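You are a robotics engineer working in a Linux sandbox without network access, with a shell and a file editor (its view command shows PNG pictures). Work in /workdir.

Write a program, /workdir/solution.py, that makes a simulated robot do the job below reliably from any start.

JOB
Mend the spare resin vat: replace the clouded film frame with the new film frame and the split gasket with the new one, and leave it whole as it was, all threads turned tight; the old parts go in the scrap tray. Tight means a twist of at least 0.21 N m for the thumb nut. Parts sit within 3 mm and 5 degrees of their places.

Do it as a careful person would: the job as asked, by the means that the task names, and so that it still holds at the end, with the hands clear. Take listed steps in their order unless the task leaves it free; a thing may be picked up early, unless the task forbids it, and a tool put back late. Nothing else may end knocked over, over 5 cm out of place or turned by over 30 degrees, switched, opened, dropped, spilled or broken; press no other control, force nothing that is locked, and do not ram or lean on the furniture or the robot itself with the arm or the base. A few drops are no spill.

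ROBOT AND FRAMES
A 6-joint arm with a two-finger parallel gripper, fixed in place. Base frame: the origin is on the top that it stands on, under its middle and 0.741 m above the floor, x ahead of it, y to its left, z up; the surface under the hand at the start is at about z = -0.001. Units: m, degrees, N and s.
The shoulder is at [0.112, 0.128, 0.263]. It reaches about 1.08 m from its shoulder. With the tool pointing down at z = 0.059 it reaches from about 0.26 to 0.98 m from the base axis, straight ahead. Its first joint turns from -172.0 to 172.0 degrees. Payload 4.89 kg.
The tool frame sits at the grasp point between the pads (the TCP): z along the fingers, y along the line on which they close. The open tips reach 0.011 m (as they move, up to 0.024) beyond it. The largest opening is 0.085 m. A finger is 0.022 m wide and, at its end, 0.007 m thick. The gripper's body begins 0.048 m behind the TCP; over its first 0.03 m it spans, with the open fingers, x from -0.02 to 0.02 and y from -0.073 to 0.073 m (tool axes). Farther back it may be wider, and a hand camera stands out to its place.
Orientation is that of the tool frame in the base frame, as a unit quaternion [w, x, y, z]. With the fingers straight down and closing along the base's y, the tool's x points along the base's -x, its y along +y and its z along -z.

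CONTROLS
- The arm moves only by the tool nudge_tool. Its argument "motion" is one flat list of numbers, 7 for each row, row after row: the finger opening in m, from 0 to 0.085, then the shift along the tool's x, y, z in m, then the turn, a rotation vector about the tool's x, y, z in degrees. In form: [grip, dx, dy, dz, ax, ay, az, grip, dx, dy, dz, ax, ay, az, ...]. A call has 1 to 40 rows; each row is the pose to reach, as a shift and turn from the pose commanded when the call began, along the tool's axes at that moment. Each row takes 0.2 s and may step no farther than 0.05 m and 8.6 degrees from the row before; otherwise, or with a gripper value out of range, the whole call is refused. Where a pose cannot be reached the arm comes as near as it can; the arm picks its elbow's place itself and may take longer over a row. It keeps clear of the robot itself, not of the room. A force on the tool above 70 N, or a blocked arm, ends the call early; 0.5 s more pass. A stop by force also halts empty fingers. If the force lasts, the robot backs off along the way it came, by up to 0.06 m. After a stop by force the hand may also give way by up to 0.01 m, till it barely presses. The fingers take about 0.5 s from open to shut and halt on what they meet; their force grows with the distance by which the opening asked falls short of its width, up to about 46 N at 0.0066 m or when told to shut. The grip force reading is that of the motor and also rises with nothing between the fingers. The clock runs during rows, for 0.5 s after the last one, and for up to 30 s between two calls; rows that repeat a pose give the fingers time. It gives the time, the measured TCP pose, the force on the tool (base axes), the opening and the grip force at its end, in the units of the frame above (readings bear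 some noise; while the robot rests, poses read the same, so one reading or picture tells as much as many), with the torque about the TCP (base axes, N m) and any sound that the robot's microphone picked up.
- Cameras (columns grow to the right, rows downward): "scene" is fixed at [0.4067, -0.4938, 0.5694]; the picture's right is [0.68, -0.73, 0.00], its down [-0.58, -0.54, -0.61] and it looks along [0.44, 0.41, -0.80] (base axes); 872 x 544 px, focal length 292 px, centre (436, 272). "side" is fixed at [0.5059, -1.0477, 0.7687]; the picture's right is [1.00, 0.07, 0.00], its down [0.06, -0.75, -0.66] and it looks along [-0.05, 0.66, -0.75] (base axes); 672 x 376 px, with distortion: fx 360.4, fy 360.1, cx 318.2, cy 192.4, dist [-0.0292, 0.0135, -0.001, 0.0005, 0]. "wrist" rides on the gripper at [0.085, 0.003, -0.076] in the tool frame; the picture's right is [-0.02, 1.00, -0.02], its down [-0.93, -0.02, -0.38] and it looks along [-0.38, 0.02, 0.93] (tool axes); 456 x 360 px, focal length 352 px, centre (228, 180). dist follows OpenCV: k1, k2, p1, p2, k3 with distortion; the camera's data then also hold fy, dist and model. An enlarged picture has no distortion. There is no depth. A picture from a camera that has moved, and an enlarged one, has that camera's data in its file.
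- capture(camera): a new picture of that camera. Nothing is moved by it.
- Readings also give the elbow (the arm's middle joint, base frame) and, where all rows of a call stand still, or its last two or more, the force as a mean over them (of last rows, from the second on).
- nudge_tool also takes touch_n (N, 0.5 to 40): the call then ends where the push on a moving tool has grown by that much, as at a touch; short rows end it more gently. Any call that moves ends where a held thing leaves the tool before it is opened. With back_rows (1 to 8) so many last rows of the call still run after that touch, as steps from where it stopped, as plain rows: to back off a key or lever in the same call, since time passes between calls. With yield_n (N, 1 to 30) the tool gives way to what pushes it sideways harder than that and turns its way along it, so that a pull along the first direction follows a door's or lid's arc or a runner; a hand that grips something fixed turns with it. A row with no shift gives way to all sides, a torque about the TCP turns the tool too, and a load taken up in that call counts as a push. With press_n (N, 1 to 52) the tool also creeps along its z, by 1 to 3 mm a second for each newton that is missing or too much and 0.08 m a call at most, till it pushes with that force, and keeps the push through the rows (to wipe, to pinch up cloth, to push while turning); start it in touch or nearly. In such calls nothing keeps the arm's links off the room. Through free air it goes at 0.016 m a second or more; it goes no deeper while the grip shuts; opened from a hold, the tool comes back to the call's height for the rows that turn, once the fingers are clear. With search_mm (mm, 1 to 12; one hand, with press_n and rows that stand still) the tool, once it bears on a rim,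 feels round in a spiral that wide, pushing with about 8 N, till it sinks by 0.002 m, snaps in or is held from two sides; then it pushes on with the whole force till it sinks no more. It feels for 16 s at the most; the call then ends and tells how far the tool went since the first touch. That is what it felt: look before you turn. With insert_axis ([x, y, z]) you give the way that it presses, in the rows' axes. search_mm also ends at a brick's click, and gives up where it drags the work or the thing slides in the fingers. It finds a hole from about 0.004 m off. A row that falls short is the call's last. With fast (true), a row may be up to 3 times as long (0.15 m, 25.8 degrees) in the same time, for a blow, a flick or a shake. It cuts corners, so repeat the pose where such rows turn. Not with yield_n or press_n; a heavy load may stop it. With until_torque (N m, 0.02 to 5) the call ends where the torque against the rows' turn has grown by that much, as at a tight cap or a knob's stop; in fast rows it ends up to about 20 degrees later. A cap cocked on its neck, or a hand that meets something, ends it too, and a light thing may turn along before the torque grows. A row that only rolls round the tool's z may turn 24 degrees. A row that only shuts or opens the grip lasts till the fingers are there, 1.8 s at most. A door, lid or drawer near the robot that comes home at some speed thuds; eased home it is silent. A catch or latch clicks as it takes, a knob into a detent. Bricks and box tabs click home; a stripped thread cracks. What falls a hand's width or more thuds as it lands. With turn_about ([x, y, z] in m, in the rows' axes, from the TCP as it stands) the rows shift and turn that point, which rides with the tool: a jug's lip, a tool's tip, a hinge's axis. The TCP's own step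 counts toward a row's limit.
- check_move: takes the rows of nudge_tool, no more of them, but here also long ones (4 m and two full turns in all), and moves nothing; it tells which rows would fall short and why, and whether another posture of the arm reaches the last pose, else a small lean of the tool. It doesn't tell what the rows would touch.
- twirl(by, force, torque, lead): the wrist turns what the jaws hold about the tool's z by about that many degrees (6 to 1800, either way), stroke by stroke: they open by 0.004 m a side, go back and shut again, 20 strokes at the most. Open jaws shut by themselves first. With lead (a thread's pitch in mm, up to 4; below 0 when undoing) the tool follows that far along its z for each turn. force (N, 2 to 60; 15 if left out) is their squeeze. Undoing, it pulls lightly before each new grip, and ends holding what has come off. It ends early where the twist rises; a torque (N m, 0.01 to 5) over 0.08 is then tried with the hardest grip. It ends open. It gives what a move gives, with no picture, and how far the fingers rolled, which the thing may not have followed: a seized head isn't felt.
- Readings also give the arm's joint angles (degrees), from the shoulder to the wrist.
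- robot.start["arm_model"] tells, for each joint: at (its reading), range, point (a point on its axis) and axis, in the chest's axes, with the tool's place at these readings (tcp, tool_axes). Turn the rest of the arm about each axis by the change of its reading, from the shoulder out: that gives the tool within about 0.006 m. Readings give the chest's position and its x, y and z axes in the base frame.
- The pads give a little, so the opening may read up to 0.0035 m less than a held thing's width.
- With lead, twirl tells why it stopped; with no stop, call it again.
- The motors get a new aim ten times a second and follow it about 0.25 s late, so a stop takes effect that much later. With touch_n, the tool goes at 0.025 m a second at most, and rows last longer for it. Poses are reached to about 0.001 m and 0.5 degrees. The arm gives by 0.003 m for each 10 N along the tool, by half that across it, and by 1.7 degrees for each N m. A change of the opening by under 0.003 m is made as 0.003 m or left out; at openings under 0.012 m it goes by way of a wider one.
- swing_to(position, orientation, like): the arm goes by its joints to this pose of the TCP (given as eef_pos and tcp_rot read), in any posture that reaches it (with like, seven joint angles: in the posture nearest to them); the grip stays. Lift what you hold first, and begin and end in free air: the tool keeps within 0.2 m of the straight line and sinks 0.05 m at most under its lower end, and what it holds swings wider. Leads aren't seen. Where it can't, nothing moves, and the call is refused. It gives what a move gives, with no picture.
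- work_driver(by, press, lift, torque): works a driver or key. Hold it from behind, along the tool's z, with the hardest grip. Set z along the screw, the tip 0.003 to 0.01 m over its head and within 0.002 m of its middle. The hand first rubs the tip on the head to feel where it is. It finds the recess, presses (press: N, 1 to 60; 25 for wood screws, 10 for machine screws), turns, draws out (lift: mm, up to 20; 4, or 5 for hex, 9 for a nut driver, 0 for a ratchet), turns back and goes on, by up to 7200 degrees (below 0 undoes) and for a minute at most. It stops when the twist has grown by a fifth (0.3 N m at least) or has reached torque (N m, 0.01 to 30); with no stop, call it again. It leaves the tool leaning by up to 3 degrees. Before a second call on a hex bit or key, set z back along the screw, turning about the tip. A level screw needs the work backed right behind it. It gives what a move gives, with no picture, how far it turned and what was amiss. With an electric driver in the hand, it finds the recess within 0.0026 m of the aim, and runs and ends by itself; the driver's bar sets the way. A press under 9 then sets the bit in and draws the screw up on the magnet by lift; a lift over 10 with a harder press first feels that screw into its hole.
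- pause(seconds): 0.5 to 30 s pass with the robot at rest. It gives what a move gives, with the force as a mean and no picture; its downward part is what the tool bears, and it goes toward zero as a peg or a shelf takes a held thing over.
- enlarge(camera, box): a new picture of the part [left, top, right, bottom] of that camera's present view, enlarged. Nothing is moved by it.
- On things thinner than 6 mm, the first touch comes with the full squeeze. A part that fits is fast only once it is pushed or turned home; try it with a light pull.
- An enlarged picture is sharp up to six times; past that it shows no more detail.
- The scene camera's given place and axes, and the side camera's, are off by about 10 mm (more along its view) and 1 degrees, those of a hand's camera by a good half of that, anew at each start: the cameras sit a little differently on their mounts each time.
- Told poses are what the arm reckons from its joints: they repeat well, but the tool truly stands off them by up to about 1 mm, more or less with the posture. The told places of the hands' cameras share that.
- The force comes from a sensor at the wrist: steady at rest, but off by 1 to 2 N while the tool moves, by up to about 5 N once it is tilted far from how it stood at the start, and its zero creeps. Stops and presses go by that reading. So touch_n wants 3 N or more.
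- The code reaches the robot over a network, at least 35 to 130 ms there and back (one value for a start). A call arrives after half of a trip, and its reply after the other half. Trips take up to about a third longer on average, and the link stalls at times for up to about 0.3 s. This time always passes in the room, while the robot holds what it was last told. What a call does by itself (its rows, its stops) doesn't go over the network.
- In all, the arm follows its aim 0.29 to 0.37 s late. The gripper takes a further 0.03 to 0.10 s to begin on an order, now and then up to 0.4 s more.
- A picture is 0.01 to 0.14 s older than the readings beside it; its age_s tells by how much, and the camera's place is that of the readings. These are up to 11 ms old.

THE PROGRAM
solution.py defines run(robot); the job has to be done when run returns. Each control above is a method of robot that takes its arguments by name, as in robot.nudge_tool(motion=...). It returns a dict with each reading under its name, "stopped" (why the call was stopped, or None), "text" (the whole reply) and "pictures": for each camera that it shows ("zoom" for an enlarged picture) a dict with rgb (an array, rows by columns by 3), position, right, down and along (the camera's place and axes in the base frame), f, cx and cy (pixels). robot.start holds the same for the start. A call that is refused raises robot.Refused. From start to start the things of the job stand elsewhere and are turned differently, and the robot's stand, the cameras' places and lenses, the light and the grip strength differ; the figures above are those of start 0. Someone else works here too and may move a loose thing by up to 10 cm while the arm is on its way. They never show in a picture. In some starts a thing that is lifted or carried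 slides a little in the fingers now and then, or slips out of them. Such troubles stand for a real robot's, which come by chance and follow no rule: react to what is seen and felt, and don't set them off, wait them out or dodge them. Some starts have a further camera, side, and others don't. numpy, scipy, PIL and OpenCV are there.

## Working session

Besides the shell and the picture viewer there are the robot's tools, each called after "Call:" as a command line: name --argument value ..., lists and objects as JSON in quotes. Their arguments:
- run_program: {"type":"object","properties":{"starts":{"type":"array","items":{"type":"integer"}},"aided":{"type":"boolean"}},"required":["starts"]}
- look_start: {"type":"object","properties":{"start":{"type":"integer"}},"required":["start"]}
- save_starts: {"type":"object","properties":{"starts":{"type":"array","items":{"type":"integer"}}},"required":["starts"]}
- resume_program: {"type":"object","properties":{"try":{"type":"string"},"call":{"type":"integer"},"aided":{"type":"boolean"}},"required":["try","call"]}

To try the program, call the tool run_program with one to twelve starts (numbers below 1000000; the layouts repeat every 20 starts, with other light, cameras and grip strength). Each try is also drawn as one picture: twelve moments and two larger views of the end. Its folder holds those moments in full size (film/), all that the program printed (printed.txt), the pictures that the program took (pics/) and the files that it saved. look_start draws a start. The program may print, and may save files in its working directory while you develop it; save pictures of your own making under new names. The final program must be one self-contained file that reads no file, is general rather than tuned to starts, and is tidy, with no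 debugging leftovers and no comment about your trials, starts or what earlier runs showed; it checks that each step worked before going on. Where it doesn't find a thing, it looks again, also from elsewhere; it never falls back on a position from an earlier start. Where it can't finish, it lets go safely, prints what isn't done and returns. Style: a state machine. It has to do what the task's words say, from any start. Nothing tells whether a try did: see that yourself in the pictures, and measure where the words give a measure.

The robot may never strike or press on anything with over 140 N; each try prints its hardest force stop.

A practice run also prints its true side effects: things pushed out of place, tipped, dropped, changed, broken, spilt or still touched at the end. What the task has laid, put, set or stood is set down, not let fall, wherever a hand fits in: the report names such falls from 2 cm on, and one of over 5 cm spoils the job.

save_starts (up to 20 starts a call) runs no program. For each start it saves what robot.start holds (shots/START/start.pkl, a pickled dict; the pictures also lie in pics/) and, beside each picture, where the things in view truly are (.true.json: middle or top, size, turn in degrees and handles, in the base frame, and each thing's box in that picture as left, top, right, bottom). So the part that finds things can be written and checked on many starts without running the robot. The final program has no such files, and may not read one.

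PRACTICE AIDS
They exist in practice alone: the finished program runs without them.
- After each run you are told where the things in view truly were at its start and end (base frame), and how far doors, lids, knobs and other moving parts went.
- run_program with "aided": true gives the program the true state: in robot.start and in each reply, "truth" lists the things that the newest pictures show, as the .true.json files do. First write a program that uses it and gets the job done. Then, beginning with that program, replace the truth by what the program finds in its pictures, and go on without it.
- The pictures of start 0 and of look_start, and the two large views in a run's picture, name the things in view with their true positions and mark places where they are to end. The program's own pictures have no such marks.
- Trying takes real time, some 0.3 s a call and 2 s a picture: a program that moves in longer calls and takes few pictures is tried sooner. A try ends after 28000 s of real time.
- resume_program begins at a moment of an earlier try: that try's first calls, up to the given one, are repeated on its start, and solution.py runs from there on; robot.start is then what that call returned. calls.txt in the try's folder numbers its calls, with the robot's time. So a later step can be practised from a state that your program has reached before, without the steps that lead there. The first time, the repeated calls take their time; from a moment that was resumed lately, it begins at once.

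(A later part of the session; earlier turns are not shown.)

```bash
cd /workdir && cat src/c_vision.py; cat devsrc/wrap.py
```

```text
# ---------------------------------------------------------------------------- shapes

@dataclass
class Solid:
    """An upright box, or a disc if it has one half size only, with an optional window."""
    half: tuple
    heights: tuple
    centre: tuple = (0, 0)
    window: tuple = ()

    def depth(self, xy, hollow=True):
        """How far points lie inside the outline; negative outside."""
        xy = xy - np.array(self.centre)

        def inside(half):
            if len(half) == 1:
                return half[0] - np.linalg.norm(xy, axis=-1)
            return np.min(np.array(half) - np.abs(xy), axis=-1)
        return np.minimum(inside(self.half), -inside(self.window) if self.window and hollow else np.inf)

    def outline(self):
        """Rows of x, y and the outward normal along the outline."""
        rows = []
        for half, sign in ((self.half, 1), (self.window, -1)):
            if len(half) == 1:
                for angle in np.radians(np.arange(0, 360, 12 if half[0] > 0.006 else 45)):
                    normal = np.array([np.cos(angle), np.sin(angle)])
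                    rows.append((*(normal * half[0] + self.centre), *(sign * normal)))
            elif half:
                for normal in SIDES:
                    along = normal[::-1] * half
                    count = min(24, int(np.linalg.norm(along) / 0.002))
                    for t in (2 * np.arange(count) + 1 - count) / (count + 0.5):
                        rows.append((*(normal * half + t * along + self.centre), *(sign * normal)))
        return np.array(rows)


@dataclass
class Shape:
    """A thing at its nominal size, with its origin in the middle of its underside."""
    colour: str
    solids: list

    def __post_init__(self):
        rows = np.vstack([np.insert(solid.outline(), 2, z, axis=1)
                          for solid in self.solids for z in solid.heights])
        self.points = rows[:, :3]
        self.normals = np.insert(rows[:, 3:], 2, 0, axis=1)
        self.half = np.abs(self.points[:, :2]).max(axis=0)
        self.height = self.points[:, 2].max()
        self.face = self.solids[0].heights[1]
        self.round = len(self.solids[0].half) == 1

    def depth(self, xy, hollow=True):
        return np.max([solid.depth(xy, hollow) for solid in self.solids], axis=0)

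    def edges(self, eye):
        """The edge points that stand out when seen from a point, and their normals."""
        beside = self.points + 0.00005 * self.normals
        slope = (eye - beside)[:, :2] / (eye - beside)[:, 2:]
        seen = np.ones(len(beside), bool)
        for solid in self.solids:
            rise = np.linspace(*solid.heights, 7)[:, None, None] - beside[:, 2:]
            seen &= np.all(solid.depth(beside[:, :2] + rise * slope) < 0, axis=0)
        if self.colour == "black":
            seen |= (beside[:, 2] == self.face) & (self.depth(beside[:, :2]) < 0)
        return self.points[seen], self.normals[seen]


PLATE_HALF, WINDOW_HALF, PLATE_THICKNESS = (0.1017, 0.0517), (0.0618, 0.0378), 0.003
TAB_Y, TAB_HEIGHT, GASKET_TAB_X = 0.056, 0.021, 0.039
STUD_X, STUD_TOP, CARRIER_TOP, BODY_HEIGHT, WALL_Y = 0.089, 0.061, 0.01, 0.033, 0.0415
FEET = np.array([(x, y, 0) for x in (0.095, -0.095) for y in (0.049, -0.049)])


def plate(colour, tab_x):
    tabs = [Solid((0.014, 0.0025), (0, TAB_HEIGHT), (side * tab_x, side * TAB_Y)) for side in (1, -1)]
    return Shape(colour, [Solid(PLATE_HALF, (0, PLATE_THICKNESS), window=WINDOW_HALF)] + tabs)


NEW_FRAME, OLD_FRAME = plate("blue", 0), plate("grey", 0)
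NEW_GASKET, OLD_GASKET = plate("red", GASKET_TAB_X), plate("brown", GASKET_TAB_X)
COVER = Shape("red", [Solid((0.0693, 0.0452), (0.006, 0.009)), Solid((0.019, 0.007), (0.009, 0.026))])
NUT = Shape("yellow", [Solid((0.013,), (0.006, 0.018))])
BODY = Shape("black", [Solid((0.0698, 0.0458), (0, BODY_HEIGHT), window=WINDOW_HALF)]
             + [Solid((0.0163, 0.0125), (0, BODY_HEIGHT), (side * 0.0852, 0)) for side in (1, -1)])
CARRIER = Shape("grey", [Solid((0.1055, 0.0605), (0.004, CARRIER_TOP), window=(0.063, 0.0385))]
                + [Solid((0.003,), (CARRIER_TOP, STUD_TOP), (side * STUD_X, 0)) for side in (1, -1)])
TRAY = Shape("green", [Solid((0.128, 0.157), (0, 0.029))])
LEAFLET_WIDTH, LEAFLET_HEIGHT, LEAFLET_SLOPE = 0.42, 0.29, 0.55


# ---------------------------------------------------------------------------- vision

CONTRAST = {"red": (1, -1, 0), "yellow": (0.3, 0.7, -1), "blue": (-1, 0, 1),
            "brown": (-0.2, -0.3, -0.5), "grey": (-0.33, -0.34, -0.33)}
COARSE, FINE = (24, 16, 10, 6, 3, 2), (10, 6, 3, 2)


class View:
    """A picture, balanced so that the table top is white, with the pose of its camera."""

    def __init__(self, picture):
        self.lens = np.array([[picture["f"], 0, picture["cx"] - 0.5],
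                              [0, picture.get("fy", picture["f"]), picture["cy"] - 0.5], [0, 0, 1]])
        self.frame = np.eye(4)
        self.frame[:3] = np.array([picture[key] for key in ("right", "down", "along", "position")]).T
        rgb = np.asarray(picture["rgb"], np.float32)
        if picture.get("dist") is not None:
            rgb = cv2.undistort(rgb, self.lens, np.asarray(picture["dist"], float))
        paleness = rgb.min(axis=2)
        pale = paleness >= 0.8 * np.percentile(paleness, 93)
        self.rgb = rgb / np.maximum(np.median(rgb[pale], axis=0), 1)
        self.valid = np.ones(paleness.shape, np.float32)

    def project(self, points, frame=None):
        rays = apply(inverse(self.frame if frame is None else frame), points) @ self.lens.T
        return np.where(rays[..., 2:] > 0.01, rays[..., :2] / np.maximum(rays[..., 2:], 0.01), -1e4)

    def hide(self, points):
        """Disregard the part of the picture that these points span."""
        pixels = self.project(points)
        pixels = np.round(pixels[np.abs(pixels).max(axis=1) < 1e4]).astype(np.int32)
        if len(pixels):
            cv2.fillConvexPoly(self.valid, cv2.convexHull(pixels), 0)

    def contrast(self, colour):
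        if colour == "black":
            return -0.3 * np.log(self.rgb[..., 0] + 0.1)
        if colour == "green":
            return 0.3 * cv2.GaussianBlur(self.mask(colour), (0, 0), 0.7)
        return self.rgb @ np.array(CONTRAST[colour], np.float32)

    def mask(self, colour):
        r, g, b = np.moveaxis(cv2.GaussianBlur(self.rgb, (0, 0), 0.7), 2, 0)
        high, low = np.maximum(r, np.maximum(g, b)), np.minimum(r, np.minimum(g, b))
        return self.valid * {
            "red": lambda: (r - g > 0.22) & (r > 1.35 * g) | (r - g > 0.13) & (low > 0.7),
            "yellow": lambda: (g - b > 0.25) & (g > 1.5 * b) & (r > 0.95 * g) & (r < 1.5 * g),
            "blue": lambda: np.clip((b - r - 0.15) / 0.2, 0, 1),
            "green": lambda: ndimage.binary_fill_holes((g - r > 0.05) & (g - b > 0.06) & (g > 1.2 * low)),
            "brown": lambda: np.clip(3 - 4 * low, 0, 1) * (high - low < 0.45) * (g < r + 0.02),
            "black": lambda: np.clip(np.log(0.65 / (high + 0.01)) / 1.2, 0, 1),
            "pale": lambda: low,
            "gaudy": lambda: high - low > 0.22,
            "any": lambda: 1}[colour]()


def sample(image, pixels):
    pixels = pixels.astype(np.float32)
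    return cv2.remap(image, pixels[..., 0], pixels[..., 1], cv2.INTER_LINEAR)


def grid(centre, radius, cell):
    """A level square of points round a centre; rows run along y and columns along x."""
    steps = cell * np.arange(-int(radius / cell), int(radius / cell) + 1)
    return np.stack(np.meshgrid(steps, steps, [0.0]), axis=-1)[:, :, 0] + centre


def edge_field(image, knee):
    """Two layers that hold the direction of each edge, whichever side is the brighter."""
    dy, dx = np.gradient(cv2.GaussianBlur(image, (0, 0), 0.7))
    power = dx * dx + dy * dy + knee ** 2
    return [(dx * dx - dy * dy) / power, 2 * dx * dy / power]


def overhead(views, places, colour):
    """Layers that tell what the views show at these places."""
    total, count = 0, 1e-3
    for view in views:
        pixels = view.project(places)
        valid = sample(view.valid, pixels)
        if colour == "grey":
            valid = cv2.erode(valid, np.ones((7, 7)))
            layers = edge_field(sample(view.contrast(colour), pixels), 0.02)
        else:
            layers = [sample(view.mask(colour), pixels)]
        total, count = total + valid * np.array(layers), count + valid
    return total / count


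def spot(shape, scale, views, centre, radius):
    """Likely level poses of a shape at the centre's height: (score, pose), the best first."""
    cell = 0.002 if shape.round or shape.colour == "grey" else 0.004
    places = grid(centre, radius + scale * shape.half.max(), cell)
    layers = overhead(views, places + UP * scale * shape.face, shape.colour)
    patch = grid(np.zeros(3), scale * np.linalg.norm(shape.half) + 0.025, cell)
    yaws = [0] if shape.round else np.arange(0, 180, 2 if shape.colour == "grey" else 4)
    best, best_yaw = np.zeros(places.shape[:2]), np.zeros(places.shape[:2])
    for yaw in yaws:
        depth = shape.depth(apply(yawed(-yaw), patch)[..., :2] / scale)
        inside = np.clip(0.5 + depth / cell, 0, 1)
        if shape.colour == "grey":
            kernels = edge_field(inside, 0.15)
            kernels = np.array(kernels) / np.hypot(*kernels).sum()
        else:
            border = (depth < -0.004) & (depth > -0.02)
            kernels = [inside / inside.sum() - border / border.sum()]
        score = sum(cv2.filter2D(layer, -1, kernel.astype(np.float32), borderType=0)
                    for layer, kernel in zip(layers, kernels))
        best_yaw[score > best] = yaw
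        best = np.maximum(best, score)
    peaks = (best > 0.15) & (best == ndimage.maximum_filter(best, int(2 * shape.half.min() / cell)))
    peaks &= np.abs(places - centre).max(axis=2) <= radius
    found = [(best[at], level(places[at], best_yaw[at])) for at in zip(*np.nonzero(peaks))]
    return sorted(found, key=lambda candidate: -candidate[0])[:4]


def match_edges(shape, scale, frame, view, camera, reach):
    """Pair the shape's edge points with the best edge within reach pixels across the outline."""
    points, normals = shape.edges(apply(inverse(frame), camera[:3, 3]) / scale)

    def pixel(offset):
        return view.project(apply(frame, scale * (points + 0.001 * offset)), camera)
    at = pixel(0)
    along = unit(pixel(np.cross(UP, normals)) - at + 1e-9)
    across = along[:, ::-1] * (-1, 1)
    steps = np.arange(-reach - 1.5, reach + 1.6, 0.5)
    track = at[:, None] + steps[:, None] * across[:, None]
    image = view.contrast(shape.colour)
    profile = np.mean([sample(image, track + k * along[:, None]) for k in (-2, -1, 0, 1, 2)], axis=0)
    fall = profile[:, :-4] + profile[:, 1:-3] - profile[:, 3:-1] - profile[:, 4:]
    steps = steps[2:-2]
    if shape.colour == "grey":
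        fall = np.abs(fall)
    before, middle, after = fall[:, :-2], fall[:, 1:-1], fall[:, 2:]
    merit = middle * (middle >= before) * (middle >= after) / (1 + (steps[1:-1] / reach) ** 2)
    pick = np.arange(len(at)), merit.argmax(axis=1)
    bend = np.maximum(2 * middle[pick] - before[pick] - after[pick], 1e-6)
    offset = steps[1:-1][pick[1]] + 0.25 * (after[pick] - before[pick]) / bend
    shown = sample(view.valid, track).min(axis=1) > 0.99
    good = shown & (merit[pick] > 0.07)
    return points[good], (at + offset[:, None] * across)[good], across[good], shown


def fit(shape, scale, frame, views, free=(), reaches=FINE):
    """Pull a shape's outline onto the edges in the views.

    Its level place and yaw always move; free may add "height", "tilt", "scale", "sides" for
    length and width apart, and "mount" for the error in the cameras' pose. Returns the pose, the
    scale along each axis, that error, and the share of the outline which lies on edges.
    """
    tilt, mount = 5 * ("tilt" in free), "mount" in free
    spread = np.array([0.02, 0.02, 0.01 * ("height" in free), tilt, tilt, 10 * (not shape.round),
                       0.05 * ("scale" in free)] + [0.006 * mount] * 3 + [0.8 * mount] * 3
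                      + [0.1 * ("sides" in free)] * 2 + [0])

    def unpack(state):
        change = state * spread
        return (pose(change[:3]) @ frame @ pose(turn=change[3:6]),
                scale + change[6] + change[13:], pose(change[7:10], change[10:13]))

    def misses(state):
        place, size, error = unpack(state)
        return np.concatenate([
            np.sum((view.project(apply(place, size * points), view.frame @ error) - edges) * across, 1)
            for view, (points, edges, across, _) in zip(views, matches)])

    state, active = np.zeros(len(spread)), np.eye(len(spread))[spread > 0]
    for reach in reaches:
        place, size, error = unpack(state)
        matches = [match_edges(shape, size, place, view, view.frame @ error, reach) for view in views]
        for tolerance in (reach, reach / 2, reach / 4, reach / 4):
            miss = misses(state)
            slope = np.array([(misses(state + 1e-4 * axis) - miss) / 1e-4 for axis in active])
            weighted = slope / (1 + (miss / tolerance) ** 2)
            state -= active.T @ np.linalg.solve(weighted @ slope.T + np.eye(len(active)),
                                                weighted @ miss + active @ state)
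    shown = np.concatenate([match[3] for match in matches])
    support = np.sum(np.abs(misses(state)) < 1.2) / max(shown.sum(), 0.5 * len(shown) / len(views))
    return (*unpack(state), support)


def triangulate(views):
    """The places of small marks that two of the views share."""
    marks, places = [], [np.zeros((0, 3))]
    for view in views:
        grey = np.clip(200 * view.rgb.mean(axis=2), 0, 255).astype(np.uint8)
        keys, looks = cv2.SIFT_create(contrastThreshold=0.03).detectAndCompute(grey, np.uint8(view.valid))
        if len(keys) > 5:
            marks.append((view, np.array([key.pt for key in keys]), looks))
    for (one, spots, looks), (other, other_spots, other_looks) in itertools.combinations(marks, 2):
        pairs = cv2.BFMatcher(crossCheck=True).match(looks, other_looks)
        a, b = spots[[p.queryIdx for p in pairs]], other_spots[[p.trainIdx for p in pairs]]
        found = cv2.triangulatePoints(*[v.lens @ inverse(v.frame)[:3] for v in (one, other)], a.T, b.T)
        found = (found[:3] / found[3]).T
        miss = np.linalg.norm([one.project(found) - a, other.project(found) - b], axis=2).max(axis=0)
        places.append(found[(miss < 1) & [p.distance < 250 for p in pairs]])
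    return np.vstack(places)


def leaning_card(points, table, viewer):
    """Points all over the leaflet, a card that leans away from the viewer, from marks on it."""
    count, card = 15, np.zeros((0, 3))
    for yaw in range(0, 360, 2):
        frame = level((*viewer[:2], table), yaw)
        along, away, height = apply(inverse(frame), points).T
        foot = away - LEAFLET_SLOPE * height
        near = (np.abs(foot - np.arange(0.08, 0.6, 0.004)[:, None]) < 0.008)
        on = near[near.sum(axis=1).argmax()]
        if on.sum() > count:
            count, (left, right) = on.sum(), np.percentile(along[on], (2, 98))
            unseen = np.clip(LEAFLET_WIDTH - (right - left), 0.03, 0.15)
            card = lattice(np.arange(left - unseen, right + unseen, 0.01), [np.median(foot[on])],
                           np.arange(0, LEAFLET_HEIGHT, 0.01))
            card = apply(frame, card + card[:, 2:] * (0, LEAFLET_SLOPE, 0))
    return card


# ===== development wrapper (not part of the final program)
import pickle, base64, time, traceback, io
np.set_printoptions(suppress=True, precision=4, linewidth=200)
_L = open('log.txt', 'w', buffering=1); _T = {}; _S = {'n': CALL0, 'clock': 0}
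def log(*a): print(f"[{_S['n']} {_S['clock']:.0f}s]", *a, file=_L)
def _p(f): return None if f is None else f"({f[0,3]*1000:.1f},{f[1,3]*1000:.1f},{f[2,3]*1000:.1f} y{yaw_of(f):.1f} t{min(tilt_of(f),180-tilt_of(f)):.1f})"
class Spy:
    def __init__(s, r): s._r = r; s.start = r.start; s.Refused = r.Refused
    def __getattr__(s, k):
        f = getattr(s._r, k)
        def g(**kw):
            _S['n'] += 1
            try: r = f(**kw)
            except s._r.Refused as e: log('REFUSED', k, e); raise
            _S['clock'] = r.get('clock', _S['clock'])
            if r.get('truth') and k == 'capture':
                for n in {t['name'] for t in r['truth']}: _T[n] = [t for t in r['truth'] if t['name'] == n]
            if k in ('nudge_tool', 'pause'):
                o = {a: b for a, b in kw.items() if a not in ('motion', 'insert_axis')}
                extra = [l for l in r['text'].split('\n') if l.split(':')[0] not in ('clock','eef_pos','tcp_rot','contact_force','mean force','wrist_torque','width','grip_force','joint angles','elbow','chest position','chest axes') and not l.startswith(('stopped', 'joints allow'))]
                log('    .', k[0], len(kw.get('motion', ())) // 7, o or '', r['eef_pos'], 'j6', r['joint angles'][-1], 'F', r.get('mean force', r['contact_force']), 'T', r['wrist_torque'], 'w', r['width'], (r['stopped'] or '')[:70], ' '.join(extra)[:200])
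            if k == 'check_move' and r.get('would fall short'): log('    short', str(r['would fall short'])[:160])
            return r
        return g
_N = {'carrier': 'vat carrier', 'clouded frame': 'clouded film frame', 'new frame': 'new film frame'}
def _err(b, part):
    ts = [t for t in _T.get(_N.get(part.name, part.name), []) if 'centre' in t]
    if not ts: return ''
    c = apply(part.place, (0, 0, b.scale * part.shape.height / 2)); t = min(ts, key=lambda t: np.linalg.norm(c - t['centre']))
    return f"ERR {((c - t['centre']) * 1000).round(1)} yaw {wrap(yaw_of(part.place) - t['yaw'], 180):.1f} truetilt {t['tilt']}"
def _hook(cls, name, after=None, before=None):
    f = getattr(cls, name) if isinstance(cls, type) else globals()[name]
    def g(*a, **k):
        if before: before(*a)
        try: r = f(*a, **k)
        except Setback as e:
            if cls is Job: log('SETBACK', name, e); _S.setdefault('sb', []).append(f"{_S['n']}:{str(e)[:50]}")
            raise
        if after: after(r, *a)
        return r
    g.__name__ = name
    if isinstance(cls, type): setattr(cls, name, g)
    else: globals()[name] = g
_CL = {c.__name__: c for c in (Job, Arm, Bench, Hand, Part, Shape, Solid, View)}
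_SH = {k: v for k, v in list(globals().items()) if isinstance(v, Shape)}
class _P(pickle.Pickler):
    def persistent_id(s, o):
        if isinstance(o, Spy): return 'robot'
        if isinstance(o, type) and _CL.get(o.__name__) is o: return o.__name__
        if isinstance(o, Shape): return [k for k, v in _SH.items() if v is o][0]
def _state(job, *a):
    log('STATE', job.states[job.state][0]); _P(open(f"state_{_S['n']}.pkl", 'wb')).dump(job)
for _n in ('survey', 'take_off', 'free_vat', 'scrap', 'put_on', 'screw_on', 'return_vat', 'inspect'):
    if hasattr(Job, _n): _hook(Job, _n, before=_state)
_hook(Job, 'recover', before=lambda *a: log('RECOVER'))
_hook(Bench, 'find', lambda r, b, p: log(' found', p.name, _p(p.place), _err(b, p)))
_hook(Bench, 'find_tray', lambda r, b: log(' tray', _p(b.tray), _T.get('scrap tray')))
_hook(Bench, 'survey', lambda r, b: log(' survey s', round(b.scale, 4), 'table', round(b.table, 4), 'E', _p(b.mount_error), 'leaflet', len(b.leaflet) and b.leaflet.mean(0), [(t['centre'], t['size']) for t in _T.get('leaflet', [])], [(t['size'], t['foot_top_z']) for t in _T.get('new gasket', [])], *[f"\n      {p.name} {_p(p.place)} {_err(b, p)}" for p in (b.carrier, b.cover, *b.spares)]))
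_hook(Hand, 'plan', lambda r, h, p, *a: log(' plan', p.name, 'grip', _p(r[0]), 'goal', _p(r[1]), 'strain', [round(h.arm.strain(x @ r[0]), 2) for x in (p.place, r[1])]))
_hook(Hand, 'lower', lambda r, h, g: log(' lowered', h.held.name, round(r * 1000, 1)))
_hook(Hand, 'swing', lambda r, h: log(' swing', r))
_hook(None, 'fit', lambda r, sh, s, f, vs, *a: log('   fit', sh.colour, len(vs), _p(r[0]), 'scale', r[1][:2], 'sup', round(r[3], 2)))
_hook(None, 'spot', lambda r, sh, *a: log('   spot', sh.colour, [(round(float(x), 2), _p(f)) for x, f in r[:2]]))
_match = Bench.match
def _m(b, part, views, radius, heights, free=()):
    r = _match(b, part, views, radius, heights, free)
    ts = [t for t in _T.get(_N.get(part.name, part.name), []) if 'centre' in t]
    c = apply(part.place, (0, 0, b.scale * part.shape.height / 2)); t = min(ts, key=lambda t: np.linalg.norm(c - t['centre'])) if ts else None
    pickle.dump(dict(i=b.parts.index(part), places=[p.place for p in b.parts], stack=[b.parts.index(p) for p in b.stack], scale=b.scale, table=b.table, radius=radius, heights=heights, free=free, truth=t,
        views=[(v.rgb.astype(np.float16), v.valid.astype(np.uint8), v.frame, v.lens) for v in views]), open(f"case_{_S['n']}.pkl", 'wb'))
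    if CHEAT and t and not free and np.linalg.norm(c - t['centre']) < 0.02 and (r is None or np.linalg.norm((apply(r, (0, 0, b.scale * part.shape.height / 2)) - t['centre'])[:2]) > 0.004):
        log('CHEAT', part.name); _S.setdefault('sb', []).append(f"{_S['n']}:CHEAT {part.name}")
        return pose((t['centre'] - c) * [1, 1, 0]) @ part.place @ yawed(0 if part.shape.round else wrap(t['yaw'] - yaw_of(part.place), 180))
    return r
Bench.match = _m
def run(robot):
    spy = Spy(robot)
    class U(pickle.Unpickler):
        def persistent_load(s, k): return spy if k == 'robot' else _CL.get(k) or _SH[k]
    try:
        job = U(io.BytesIO(base64.b64decode(RESUME))).load() if RESUME else Job(spy)
        if STOP: job.states = job.states[:STOP]
        EXTRA(job)
    except Exception:
        log(traceback.format_exc()); print(traceback.format_exc()[-400:])
    print(_S.get('sb', ''))
```

```bash
cd /workdir && ls runs | tail -30; cat lg lf rel; for s in 127 107 101; do d=$(ls -d runs/041*$s* 2>/dev/null); echo == $d; grep -E "STATE|SETBACK|found|plan" $d/log.txt | cut -c1-170 | sed -n 4,50p; done
```

```text
034_start92
034_start95
035_start12
035_start7
036_start12
036_start27
036_start52
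036_start7
036_start72
037_start52
038_start52
039_start12
039_start27
039_start7
039_start72
040_start0
040_start1
040_start4
041_start101
041_start107
041_start111
041_start112
041_start115
041_start127
041_start132
041_start135
042_start107
043_start7
044_start107
045_start107
#!/bin/bash
# lg run from to [grep]
awk -v a=$2 -v b=$3 '{ if (match($0,/^\[[0-9]+/)) n=substr($0,2,RLENGTH-1)+0; if (n>=a && n<=b) print }' runs/$1/log.txt | grep -E "${4:-.}" | sed 's/stopped in row \([0-9]*\): the force on the tool changed.*/TOUCH r\1/; s/  */ /g' | cut -c1-${W:-210}
#!/bin/bash
W=${W:-175} ./lg $1 $2 $3 | grep -v "] fit\|] spot\|] short\|w 0.08[45]"
#!/bin/bash
for r in runs/$1*; do echo $r; grep "REL\|Error\|Setback" $r/log.txt | sed 's/  */ /g; s/\.0\b//g; s/^[^R]*REL//' | cut -c1-170; done
== runs/041_start127
[79 78s]  plan dust cover grip (0.0,0.0,36.6 y0.0 t0.0) goal (372.3,-213.8,-1.0 y83.5 t0.0) strain [0.0, 0.0]
[93 107s] STATE stand the vat free
[99 115s]  found vat body (345.1,-840.1,20.0 y43.4 t2.1) 
[106 126s]  found new frame (292.6,-820.9,-1.0 y89.3 t0.0) 
[108 126s]  plan new frame grip (0.0,54.3,29.4 y0.0 t0.0) goal (292.6,-820.9,-1.0 y89.3 t0.0) strain [0.0, 0.0]
[146 203s]  found vat body (353.9,-809.9,21.1 y59.2 t5.5) 
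[167 232s]  found new frame (316.0,-815.2,-1.0 y91.3 t0.0) 
[169 232s]  plan vat body grip (-43.7,-40.3,42.0 y0.0 t0.0) goal (142.3,-653.8,14.6 y-0.8 t0.0) strain [np.float64(0.52), 0.0]
[209 290s]  found vat body (144.0,-655.0,20.8 y1.3 t6.0) 
[232 318s] SETBACK free_vat the new frame is not to be seen
[234 321s] STATE stand the vat free
[234 321s] STATE take the first nut off
[255 345s]  found vat body (143.6,-654.7,21.1 y1.2 t5.8) 
[273 367s]  found thumb nut (229.5,-650.5,55.0 y1.4 t4.4) 
[275 367s]  plan thumb nut grip (-0.0,0.0,29.4 y90.0 t0.0) goal (229.5,-650.5,55.0 y1.4 t4.4) strain [0.0, 0.0]
[294 396s] SETBACK take_off the fingers lost the thumb nut
[296 398s] STATE take the first nut off
[319 426s]  found vat body (227.2,-576.1,19.8 y-61.1 t7.2) 
[340 452s]  found thumb nut (271.6,-649.6,55.7 y-61.0 t5.0) 
[342 452s]  plan thumb nut grip (-0.0,-0.0,29.4 y180.0 t0.0) goal (271.6,-649.6,55.7 y-61.0 t5.0) strain [0.0, 0.0]
[384 520s] SETBACK take_off the fingers lost the thumb nut
[386 522s] STATE take the first nut off
[410 552s]  found vat body (301.4,-690.2,20.5 y-72.4 t6.5) 
[417 561s]  found thumb nut (326.0,-774.4,53.0 y-72.4 t6.8) 
[419 561s]  plan thumb nut grip (-0.0,0.0,29.4 y90.0 t0.0) goal (326.0,-774.4,53.0 y-72.4 t6.8) strain [0.0, 0.0]
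[474 656s] SETBACK take_off stopped in row 15: the held thing left the tool; the commanded pose is now the measured one
[476 657s] STATE take the first nut off
[502 687s] SETBACK take_off the vat body is not to be seen
[504 690s] STATE take the first nut off
[531 723s] SETBACK take_off the vat body is not to be seen
== runs/041_start107
[79 81s]  plan dust cover grip (0.0,0.0,36.7 y0.0 t0.0) goal (363.2,-228.4,-1.5 y3.5 t0.0) strain [0.0, 0.0]
[92 110s] STATE stand the vat free
[99 121s]  found vat body (345.1,-840.5,20.5 y43.3 t2.6) 
[106 131s]  found new frame (292.8,-821.3,-1.5 y89.3 t0.0) 
[108 131s]  plan new frame grip (0.0,54.5,29.4 y0.0 t0.0) goal (292.8,-821.3,-1.5 y89.3 t0.0) strain [0.0, 0.0]
[146 210s]  found vat body (355.8,-819.0,21.4 y54.7 t1.8) 
[153 220s]  found new frame (314.4,-818.0,-1.2 y90.9 t0.0) 
[155 220s]  plan vat body grip (-38.7,-40.4,43.8 y-0.0 t12.0) goal (118.2,-648.4,14.0 y-5.3 t0.0) strain [0.0, 0.0]
[197 280s]  found vat body (119.8,-648.0,21.1 y-5.6 t2.3) 
[226 318s]  found new frame (101.0,-610.6,-1.5 y30.2 t0.0) 
[226 318s] SETBACK free_vat the new frame is stuck under the vat
[228 320s] STATE stand the vat free
[234 325s]  found vat body (120.2,-647.7,21.5 y-5.5 t2.5) 
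[241 336s]  found new frame (100.7,-610.9,-1.5 y30.2 t0.0) 
[243 336s]  plan new frame grip (0.0,54.5,29.4 y0.0 t0.0) goal (100.7,-610.9,-1.5 y30.2 t0.0) strain [np.float64(0.89), np.float64(0.89)]
[280 412s]  found vat body (139.5,-660.3,21.0 y-0.9 t4.9) 
[301 440s]  found new frame (117.5,-629.9,-1.5 y32.5 t0.0) 
[303 440s]  plan vat body grip (-43.8,40.4,32.3 y0.0 t0.0) goal (283.2,-733.4,14.0 y-0.9 t0.0) strain [0.0, 0.0]
[342 496s]  found vat body (283.4,-734.7,21.3 y-0.9 t4.0) 
[363 524s]  found new frame (261.0,-703.7,-0.6 y32.6 t2.3) 
[363 524s] SETBACK free_vat the new frame is stuck under the vat
[365 526s] STATE stand the vat free
[371 532s]  found vat body (283.4,-734.6,21.2 y-0.9 t3.9) 
[378 542s]  found new frame (261.0,-703.6,-0.7 y32.5 t2.3) 
[380 542s]  plan new frame grip (0.0,54.5,29.4 y0.0 t0.0) goal (261.0,-703.6,-0.7 y32.5 t2.3) strain [0.0, 0.0]
[386 552s] SETBACK free_vat the fingers met something on their way to the new frame
[388 554s] STATE stand the vat free
[394 560s]  found vat body (284.6,-737.0,20.9 y-1.1 t5.1) 
[401 571s]  found new frame (261.9,-705.8,-0.7 y32.2 t2.2) 
[403 571s]  plan new frame grip (-0.0,54.5,29.4 y180.0 t0.0) goal (261.9,-705.8,-0.7 y32.2 t2.2) strain [0.0, 0.0]
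[409 581s] SETBACK free_vat the fingers met something on their way to the new frame
[411 583s] STATE stand the vat free
[417 591s]  found vat body (284.2,-737.1,20.6 y-1.2 t4.8) 
[424 601s]  found new frame (262.2,-706.2,-0.7 y32.2 t2.2) 
[426 601s]  plan new frame grip (0.0,54.5,29.4 y0.0 t0.0) goal (262.2,-706.2,-0.7 y32.2 t2.2) strain [0.0, 0.0]
[464 678s]  found vat body (299.6,-748.3,19.0 y3.8 t5.3) 
[471 688s]  found new frame (275.8,-722.9,-1.5 y34.1 t0.0) 
[473 688s]  plan vat body grip (43.8,-40.4,32.3 y0.0 t0.0) goal (108.2,-633.4,14.0 y-3.2 t0.0) strain [0.0, 0.0]
[514 747s]  found vat body (109.7,-632.3,20.0 y-4.0 t5.4) 
[539 783s] SETBACK free_vat the new frame is not to be seen
== runs/041_start101
[79 71s]  plan dust cover grip (0.0,0.0,36.9 y0.0 t0.0) goal (327.6,-453.4,-2.5 y134.7 t0.0) strain [0.0, 0.0]
[91 93s] STATE stand the vat free
[98 103s]  found vat body (357.9,-320.1,13.3 y134.6 t0.0) 
[105 112s]  found new frame (224.6,-281.3,-2.5 y146.3 t0.0) 
[112 121s]  found new gasket (307.9,-155.9,-2.5 y145.6 t0.0) 
[114 121s]  plan vat body grip (44.5,41.0,42.3 y0.0 t0.0) goal (442.6,-368.4,13.3 y134.5 t0.0) strain [0.0, 0.0]
[144 160s]  found vat body (444.3,-368.0,13.3 y134.5 t0.0) 
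[151 170s]  found new frame (224.3,-281.4,-2.5 y146.2 t0.0) 
[172 196s]  found new gasket (394.1,-205.3,-2.5 y146.3 t0.0) 
[172 196s] SETBACK free_vat the new gasket is stuck under the vat
[174 198s] STATE stand the vat free
[181 206s]  found vat body (444.2,-368.3,13.3 y134.8 t0.0) 
[188 216s]  found new gasket (393.5,-205.1,-2.5 y146.3 t0.0) 
[190 216s]  plan new gasket grip (38.6,55.4,29.4 y0.0 t0.0) goal (393.5,-205.1,-2.5 y146.3 t0.0) strain [0.0, 0.0]
[246 320s]  found vat body (443.4,-376.6,13.3 y138.5 t0.0) 
[267 346s]  found new gasket (383.1,-217.1,-2.5 y149.9 t0.0) 
[269 346s]  plan vat body grip (44.5,41.0,42.3 y0.0 t0.0) goal (477.6,-428.4,13.3 y141.5 t0.0) strain [0.0, 0.0]
[299 386s]  found vat body (478.9,-428.6,13.3 y141.2 t0.0) 
[320 412s]  found new gasket (409.7,-272.2,-2.5 y153.1 t0.0) 
[320 412s] SETBACK free_vat the new gasket is stuck under the vat
[322 415s] STATE stand the vat free
[329 423s]  found vat body (478.8,-428.7,13.3 y141.2 t0.0) 
[336 432s]  found new gasket (409.2,-272.1,-2.5 y153.1 t0.0) 
[338 432s]  plan new gasket grip (-38.6,-55.4,29.4 y0.0 t0.0) goal (409.2,-272.1,-2.5 y153.1 t0.0) strain [0.0, 0.0]
[394 536s]  found vat body (471.1,-445.2,13.3 y142.8 t0.0) 
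[401 545s]  found new gasket (397.8,-290.2,-2.4 y154.3 t0.1) 
[403 545s]  plan vat body grip (44.5,41.0,42.3 y0.0 t0.0) goal (402.6,-138.4,13.3 y145.8 t0.0) strain [0.0, 0.0]
[435 592s]  found vat body (402.3,-137.9,13.3 y145.4 t0.0) 
[466 632s]  found new gasket (322.3,12.3,-2.5 y157.1 t0.0) 
[466 632s] SETBACK free_vat the new gasket is stuck under the vat
[468 634s] STATE stand the vat free
[475 642s]  found vat body (402.2,-138.4,13.3 y145.5 t0.0) 
[482 652s]  found new gasket (321.5,12.2,-2.5 y157.1 t0.0) 
[484 652s]  plan new gasket grip (28.6,55.4,31.8 y0.0 t24.0) goal (321.5,12.2,-2.5 y157.1 t0.0) strain [0.0, 0.0]
[540 750s]  found vat body (395.4,-152.5,13.3 y146.2 t0.0) 
[547 761s]  found new gasket (312.9,-2.7,-2.5 y157.7 t0.0) 
[549 761s]  plan vat body grip (44.5,41.0,42.3 y0.0 t0.0) goal (392.6,-188.4,13.3 y149.2 t0.0) strain [0.0, 0.0]
[579 798s]  found vat body (392.9,-188.7,13.3 y148.6 t0.0) 
[601 834s]  found new gasket (303.5,-43.1,-2.5 y160.6 t0.0) 
[601 834s] SETBACK free_vat the new gasket is stuck under the vat
[603 836s] STATE stand the vat free
[610 845s]  found vat body (393.0,-188.7,13.3 y148.7 t0.0) 
[617 857s]  found new gasket (303.3,-43.0,-2.5 y160.6 t0.0) 
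[619 857s]  plan new gasket grip (28.6,55.4,31.8 y0.0 t24.0) goal (303.3,-43.0,-2.5 y160.6 t0.0) strain [0.0, 0.0]
[659 939s]  found vat body (387.8,-200.4,13.3 y151.1 t0.0) 
[677 958s]  found new gasket (292.8,-58.8,-2.5 y163.0 t0.0) 
[679 958s]  plan vat body grip (44.5,41.0,42.3 y0.0 t0.0) goal (427.6,-253.4,13.3 y151.1 t0.0) strain [0.0, 0.0]
```

```bash
cd /workdir && ls -t tmp/x*.py | head -4; cat tmp/x15.py; for s in 132 112; do n=$(grep -m1 "plan new frame" runs/041_start$s/log.txt | sed 's/^\[\([0-9]*\).*/\1/'); echo == $s $n; ./lf 041_start$s $n $((n+22)) | cut -c1-150; done
```

```text
tmp/x16.py
tmp/x15.py
tmp/x14.py
tmp/x13.py
def SETUP(job):
    b,arm,h=job.bench,job.arm,job.hand
    arm.reading=job.robot.pause(seconds=.5); arm.aim=arm.pose; arm.opening=.0147
    def truth(tag,opened=True):
        F=arm.reading['contact_force'],arm.reading['wrist_torque']
        if opened: arm.grip(.016)
        job.robot.capture(camera='wrist')
        c,t=_T['vat carrier'][0],_T['new film frame'][0]
        rel=apply(inverse(level(t['centre'],t['yaw']))@level(c['centre'],c['yaw']),b.scale*FEET)[:,:2]*1000/b.scale
        log('REL',tag,rel[2].round(0).tolist(),'dyaw',t['yaw']-c['yaw'],'tilts',c['tilt'],t['tilt'],t['foot_top_z'],F,'f',t['centre'],t['yaw'])
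        if opened:
            arm.aim=arm.pose; arm.go(raised(arm.aim,.0285-arm.aim[2,3])); arm.grip(0)
    return b,arm,h,truth
def EXTRA(job):
    b,arm,h,truth=SETUP(job)
    truth('start')
    try:
        for n in (15,35):
            arm.follow([arm.aim]*15,press_n=n); truth(f'press {n}')
        foot=np.array([.244,-.868,0])
        for k,t in enumerate((5,5,5,5,-5,-5,-5,-5,-5,-5,-5)):
            A=pose(foot)@yawed(t)@pose(-foot)@arm.aim
            arm.follow([A@yawed(w) for w in (0,4,8,4,0,-4,-8,-4)*2]+[A]*4,press_n=8); truth(f'turn {t}')
    except Setback as e: log('REL SETBACK',e)
    h.let_go(); truth('end',False)
== 132 128
[128 118s] plan new frame grip (-0.0,56.4,29.5 y180.0 t0.0) goal (118.2,295.3,0.7 y63.5 t0.0) strain [0.0, 0.0]
[130 120s] . n 3 [0.0678, 0.3201, 0.1108] j6 0.6 F [0.7, -0.1, 0.0] T [0.03, 0.11, -0.01] w 0.0144 
[131 121s] . n 2 [0.0671, 0.3207, 0.0603] j6 0.7 F [0.2, -0.3, 0.3] T [0.05, 0.03, 0.03] w 0.0144 
[132 122s] . p 0 {'seconds': 0.5} [0.0671, 0.3207, 0.0603] j6 0.7 F [0.3, -0.11, 0.27] T [0.03, 0.04, 0.02] w 0.0144 
[133 124s] . n 8 {'touch_n': 6} [0.0673, 0.3206, 0.0305] j6 0.6 F [0.4, 0.1, 0.1] T [0.0, 0.05, 0.0] w 0.0144 
[134 125s] . n 1 [0.0667, 0.3203, 0.0309] j6 0.2 F [-0.81, -0.87, 4.18] T [-0.27, 0.16, 0.07] w 0.0047 
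[135 130s] . n 22 [0.0715, 0.3185, 0.0311] j6 -8.2 F [0.1, -1.1, -0.3] T [0.2, 0.12, -0.35] w 0.0047 
[136 133s] . n 10 [0.0699, 0.3188, 0.0305] j6 -1.3 F [-6.3, -3.6, 11.2] T [0.25, 0.38, 0.59] w 0.0047 
[137 138s] . n 22 [0.0732, 0.3177, 0.0305] j6 1.0 F [-6.4, -10.5, 37.7] T [-0.43, 0.11, 0.06] w 0.0047 stopped in row 19: the force on the tool passed
[137 138s] SETBACK free_vat stopped in row 19: the force on the tool passed its limit at 70 N (the readings are from after the stop); the commanded po
[137 138s] RECOVER
[138 140s] . n 1 [0.073, 0.318, 0.031] j6 1.2 F [0.09, 0.05, 0.07] T [-0.01, 0.04, 0.01] w 0.0158 stops so far: 1, the hardest at 70 N
[139 141s] . n 4 [0.0739, 0.3185, 0.1103] j6 1.1 F [0.3, 0.3, -0.5] T [-0.03, 0.04, -0.01] w 0.0158 stops so far: 1, the hardest at 70 N
[139 141s] STATE stand the vat free
== 112 165
[165 113s] plan new frame grip (5.1,57.0,31.3 y180.0 t12.0) goal (118.8,294.2,1.4 y63.2 t0.0) strain [0.0, 0.0]
[167 116s] . n 13 [0.1563, 0.2741, 0.1617] j6 -96.4 F [-0.3, 0.0, -0.1] T [0.03, -0.04, 0.01] w 0.0157 out of reach, approached as far as the arm can:
[167 116s] SETBACK free_vat the arm fell short
[167 116s] RECOVER
[168 118s] . n 1 [0.1563, 0.2741, 0.1617] j6 -96.4 F [-0.44, 0.05, 0.1] T [0.0, -0.03, 0.03] w 0.0264 
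[169 118s] . n 1 [0.1563, 0.2741, 0.1617] j6 -96.4 F [-0.43, 0.05, 0.12] T [-0.04, -0.05, 0.03] w 0.0264 
[169 118s] STATE stand the vat free
[176 127s] found vat body (171.3,412.1,20.2 y61.0 t4.6) 
```

```bash
cd /workdir && for s in 111 115 135; do d=runs/041_start$s; echo == $d; awk '/STATE stand the vat free/{f=1} /STATE take the first nut off/{f=0} f' $d/log.txt | grep -E "STATE|SETBACK|found|plan" | cut -c1-140; done; ./lf 041_start111 108 118 | cut -c1-150
```

```text
== runs/041_start111
[99 108s] STATE stand the vat free
[106 119s]  found vat body (324.4,78.9,24.0 y152.5 t3.1) 
[113 129s]  found new frame (312.4,128.6,-1.4 y-169.7 t0.0) 
[115 129s]  plan new frame grip (0.0,-57.7,29.6 y0.0 t0.0) goal (312.4,128.6,-1.4 y-169.7 t0.0) strain [np.float64(0.28), np.float64(0.28)]
[121 139s] SETBACK free_vat the fingers met something on their way to the new frame
[123 142s] STATE stand the vat free
[130 153s]  found vat body (324.5,78.0,24.0 y153.2 t3.1) 
[137 164s]  found new frame (312.1,127.9,-1.4 y-169.3 t0.0) 
[139 164s]  plan new frame grip (0.0,-57.7,29.6 y0.0 t0.0) goal (312.1,127.9,-1.4 y-169.3 t0.0) strain [np.float64(0.39), np.float64(0.39)]
[145 174s] SETBACK free_vat the fingers met something on their way to the new frame
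[147 176s] STATE stand the vat free
[154 188s]  found vat body (324.5,77.3,24.5 y153.7 t3.3) 
[161 199s]  found new frame (311.8,127.4,-1.4 y-169.0 t0.0) 
[163 199s]  plan new frame grip (0.0,-57.7,29.6 y0.0 t0.0) goal (311.8,127.4,-1.4 y-169.0 t0.0) strain [np.float64(0.48), np.float64(0.48)]
[169 209s] SETBACK free_vat the fingers met something on their way to the new frame
[171 212s] STATE stand the vat free
[178 223s]  found vat body (324.8,74.0,24.2 y155.7 t3.4) 
[185 233s]  found new frame (311.3,124.4,-1.4 y-167.9 t0.0) 
[187 233s]  plan new frame grip (-5.1,-57.7,31.4 y0.0 t12.0) goal (311.3,124.4,-1.4 y-167.9 t0.0) strain [0.0, 0.0]
[228 328s]  found vat body (325.1,93.9,24.0 y157.9 t3.2) 
[235 338s]  found new frame (309.9,144.0,-1.3 y-165.9 t0.1) 
[237 338s]  plan vat body grip (46.3,-42.7,32.7 y0.0 t0.0) goal (543.7,210.1,15.1 y157.9 t0.0) strain [0.0, 0.0]
[268 384s]  found vat body (543.8,210.5,15.1 y157.9 t0.0) 
[275 393s]  found new frame (309.5,143.8,-1.3 y-166.0 t0.1) 
== runs/041_start115
[93 111s] STATE stand the vat free
[100 122s]  found vat body (359.0,-760.3,20.3 y94.1 t4.8) 
[107 131s]  found new frame (299.7,-805.9,-4.5 y99.5 t0.0) 
[109 131s]  plan new frame grip (0.0,60.2,29.9 y0.0 t0.0) goal (299.7,-805.9,-4.5 y99.5 t0.0) strain [0.0, 0.0]
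[147 210s]  found vat body (355.0,-757.5,19.6 y90.1 t4.5) 
[167 235s]  found new frame (301.5,-818.7,-4.5 y102.0 t0.0) 
[169 235s]  plan vat body grip (-48.4,44.6,33.1 y0.0 t0.0) goal (408.2,-655.6,12.7 y97.1 t0.0) strain [0.0, 0.0]
[199 278s]  found vat body (407.5,-655.1,12.7 y97.3 t0.0) 
[206 289s]  found new frame (301.3,-818.2,-4.5 y102.3 t0.0) 
== runs/041_start135
[93 107s] STATE stand the vat free
[100 119s]  found vat body (360.1,-760.5,21.3 y93.8 t5.4) 
[107 128s]  found new frame (300.4,-806.2,-4.0 y99.6 t0.0) 
[109 128s]  plan new frame grip (0.0,60.0,29.9 y0.0 t0.0) goal (300.4,-806.2,-4.0 y99.6 t0.0) strain [0.0, 0.0]
[134 190s]  found vat body (359.4,-763.7,21.5 y93.5 t5.3) 
[154 215s]  found new frame (300.8,-812.1,-4.0 y102.1 t0.0) 
[156 215s]  plan vat body grip (-48.2,44.4,33.1 y0.0 t0.0) goal (409.6,-658.0,13.2 y96.5 t0.0) strain [0.0, 0.0]
[200 277s]  found vat body (409.8,-658.4,13.2 y96.6 t0.0) 
[207 287s]  found new frame (300.9,-812.7,-4.0 y102.1 t0.0) 
[113 129s] found new frame (312.4,128.6,-1.4 y-169.7 t0.0) 
[115 129s] plan new frame grip (0.0,-57.7,29.6 y0.0 t0.0) goal (312.4,128.6,-1.4 y-169.7 t0.0) strain [np.float64(0.28), np.float64(0.28)]
[117 134s] . n 13 [0.3027, 0.1857, 0.1105] j6 1.1 F [0.0, 0.1, 0.5] T [-0.02, 0.01, 0.01] w 0.0151 
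[118 135s] . n 2 [0.3024, 0.1857, 0.0583] j6 1.3 F [-0.4, 0.4, 0.8] T [-0.05, -0.04, 0.0] w 0.0151 
```

```bash
cd /workdir && grep -h "out of reach" runs/03[34]*/log.txt runs/041*/log.txt | cut -c1-420; grep -c "out of reach" runs/03[34]*/log.txt runs/041*/log.txt | grep -v ":0"; sed -n 166,168p runs/041_start112/calls.txt | cut -c1-600; for s in 132 112; do d=runs/041_start$s; echo == $d; awk '/STATE stand the vat free/{f=1} /STATE take the first nut off/{f=0} f' $d/log.txt | grep -E "SETBACK|found|plan| n (22|10) .*w 0.00" | cut -c1-130 | tail -17; done
```

```text
[167 116s]     . n 13  [0.1563, 0.2741, 0.1617] j6 -96.4 F [-0.3, 0.0, -0.1] T [0.03, -0.04, 0.01] w 0.0157  out of reach, approached as far as the arm can: row 4 (row 4: the arm would meet the robot's body; short by 0.011 m and 8.0 degrees)
runs/041_start112/log.txt:1
166 114.0 s check_move
167 116.2 s nudge_tool
168 117.5 s nudge_tool
== runs/041_start132
[279 201s]  found new frame (123.3,289.5,3.3 y64.0 t1.7) 
[281 201s]  plan new frame grip (-0.0,56.4,29.5 y180.0 t0.0) goal (123.3,289.5,3.3 y64.0 t1.7) strain [0.0, 0.0]
[288 217s]     . n 22  [0.0777, 0.3126, 0.0331] j6 -8.8 F [3.3, -3.4, -0.6] T [0.21, -0.13, -0.87] w 0.0065  stops so far: 1, the 
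[289 220s]     . n 10  [0.0765, 0.315, 0.0322] j6 -3.6 F [-2.0, 3.1, -0.3] T [0.26, 0.09, 0.57] w 0.005  stops so far: 1, the hard
[290 225s]     . n 22  [0.0806, 0.3094, 0.0318] j6 -10.0 F [1.2, -6.6, -0.4] T [0.08, -0.01, -0.83] w 0.005  stops so far: 1, the 
[291 227s]     . n 10  [0.0797, 0.3128, 0.0318] j6 -4.9 F [-0.8, 2.9, -0.2] T [0.07, 0.12, 0.57] w 0.005  stops so far: 1, the har
[292 233s]     . n 22  [0.0844, 0.3079, 0.0317] j6 -10.5 F [2.0, -5.8, -0.3] T [0.0, 0.02, -0.91] w 0.005  stops so far: 1, the ha
[293 235s]     . n 10  [0.0835, 0.3113, 0.0317] j6 -5.5 F [-1.9, 3.7, -0.1] T [0.0, 0.27, 0.62] w 0.005  stops so far: 1, the hard
[294 240s]     . n 22  [0.088, 0.3056, 0.0319] j6 -11.6 F [2.0, -6.0, -0.2] T [0.09, 0.04, -0.81] w 0.005  stops so far: 1, the ha
[295 243s]     . n 10  [0.0872, 0.3092, 0.0318] j6 -6.3 F [-0.9, 5.0, -0.4] T [-0.08, 0.23, 0.68] w 0.005  stops so far: 1, the ha
[296 248s]     . n 22  [0.0916, 0.3042, 0.0318] j6 -12.4 F [2.6, -6.4, -0.5] T [0.06, 0.09, -0.83] w 0.005  stops so far: 1, the h
[297 251s]     . n 10  [0.0906, 0.3073, 0.0318] j6 -7.3 F [-0.8, 4.3, -0.2] T [0.06, 0.18, 0.69] w 0.005  stops so far: 1, the har
[320 284s]  found vat body (178.8,405.0,16.8 y67.7 t0.0) 
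[342 292s]  found new frame (140.9,282.6,0.7 y66.4 t0.0) 
[344 292s]  plan vat body grip (-45.3,41.8,32.6 y180.0 t0.0) goal (218.6,497.7,16.8 y67.7 t0.0) strain [0.0, 0.0]
[375 338s]  found vat body (217.9,497.8,16.8 y67.6 t0.0) 
[397 344s]  found new frame (141.4,282.7,0.7 y66.2 t0.0) 
== runs/041_start112
[198 134s]  found new frame (120.0,291.6,1.4 y64.6 t0.0) 
[200 134s]  plan new frame grip (-0.0,57.0,29.6 y180.0 t0.0) goal (120.0,291.6,1.4 y64.6 t0.0) strain [0.0, 0.0]
[209 153s]     . n 22  [0.0724, 0.3135, 0.0313] j6 -9.4 F [1.2, -2.4, -0.3] T [0.04, -0.02, -0.45] w 0.0048  
[210 156s]     . n 10  [0.0711, 0.3147, 0.0318] j6 -3.3 F [-5.0, -0.2, 0.1] T [0.1, -0.08, 0.63] w 0.0051  
[211 161s]     . n 22  [0.0755, 0.312, 0.0316] j6 -10.5 F [-0.8, -2.2, -0.1] T [0.21, -0.18, -0.33] w 0.0051  
[212 164s]     . n 10  [0.0743, 0.3119, 0.0316] j6 -4.1 F [-2.7, 1.0, -0.3] T [0.07, 0.06, 0.56] w 0.0051  
[213 169s]     . n 22  [0.0801, 0.309, 0.0305] j6 -10.4 F [1.1, -4.6, -0.3] T [0.07, -0.01, -1.04] w 0.0077  
[214 172s]     . n 10  [0.0798, 0.3091, 0.0295] j6 -3.7 F [0.6, -2.9, -0.2] T [-0.17, 0.19, -0.35] w 0.0051  
[215 177s]     . n 22  [0.0835, 0.3072, 0.03] j6 -11.3 F [2.1, -6.5, -0.4] T [0.05, 0.04, -1.01] w 0.0072  
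[216 180s]     . n 10  [0.0832, 0.3084, 0.0304] j6 -4.7 F [1.2, -2.7, -0.1] T [0.04, 0.2, -0.23] w 0.0048  
[217 185s]     . n 22  [0.0867, 0.3049, 0.0296] j6 -12.4 F [1.3, -5.4, 0.1] T [-0.03, 0.12, -0.67] w 0.0051  
[218 188s]     . n 10  [0.0865, 0.3084, 0.0301] j6 -6.9 F [-1.8, 3.0, -0.4] T [0.11, 0.08, 0.52] w 0.0051  
[262 240s]  found vat body (181.2,422.3,17.6 y63.7 t0.0) 
[276 247s]  found new frame (136.8,283.6,2.8 y66.7 t0.2) 
[278 247s]  plan vat body grip (-45.8,-42.2,42.8 y180.0 t0.0) goal (209.7,502.4,17.6 y63.7 t0.0) strain [0.0, 0.0]
[323 308s]  found vat body (209.9,502.5,17.6 y63.3 t0.0) 
[341 315s]  found new frame (136.6,283.1,2.8 y66.6 t0.2) 
```

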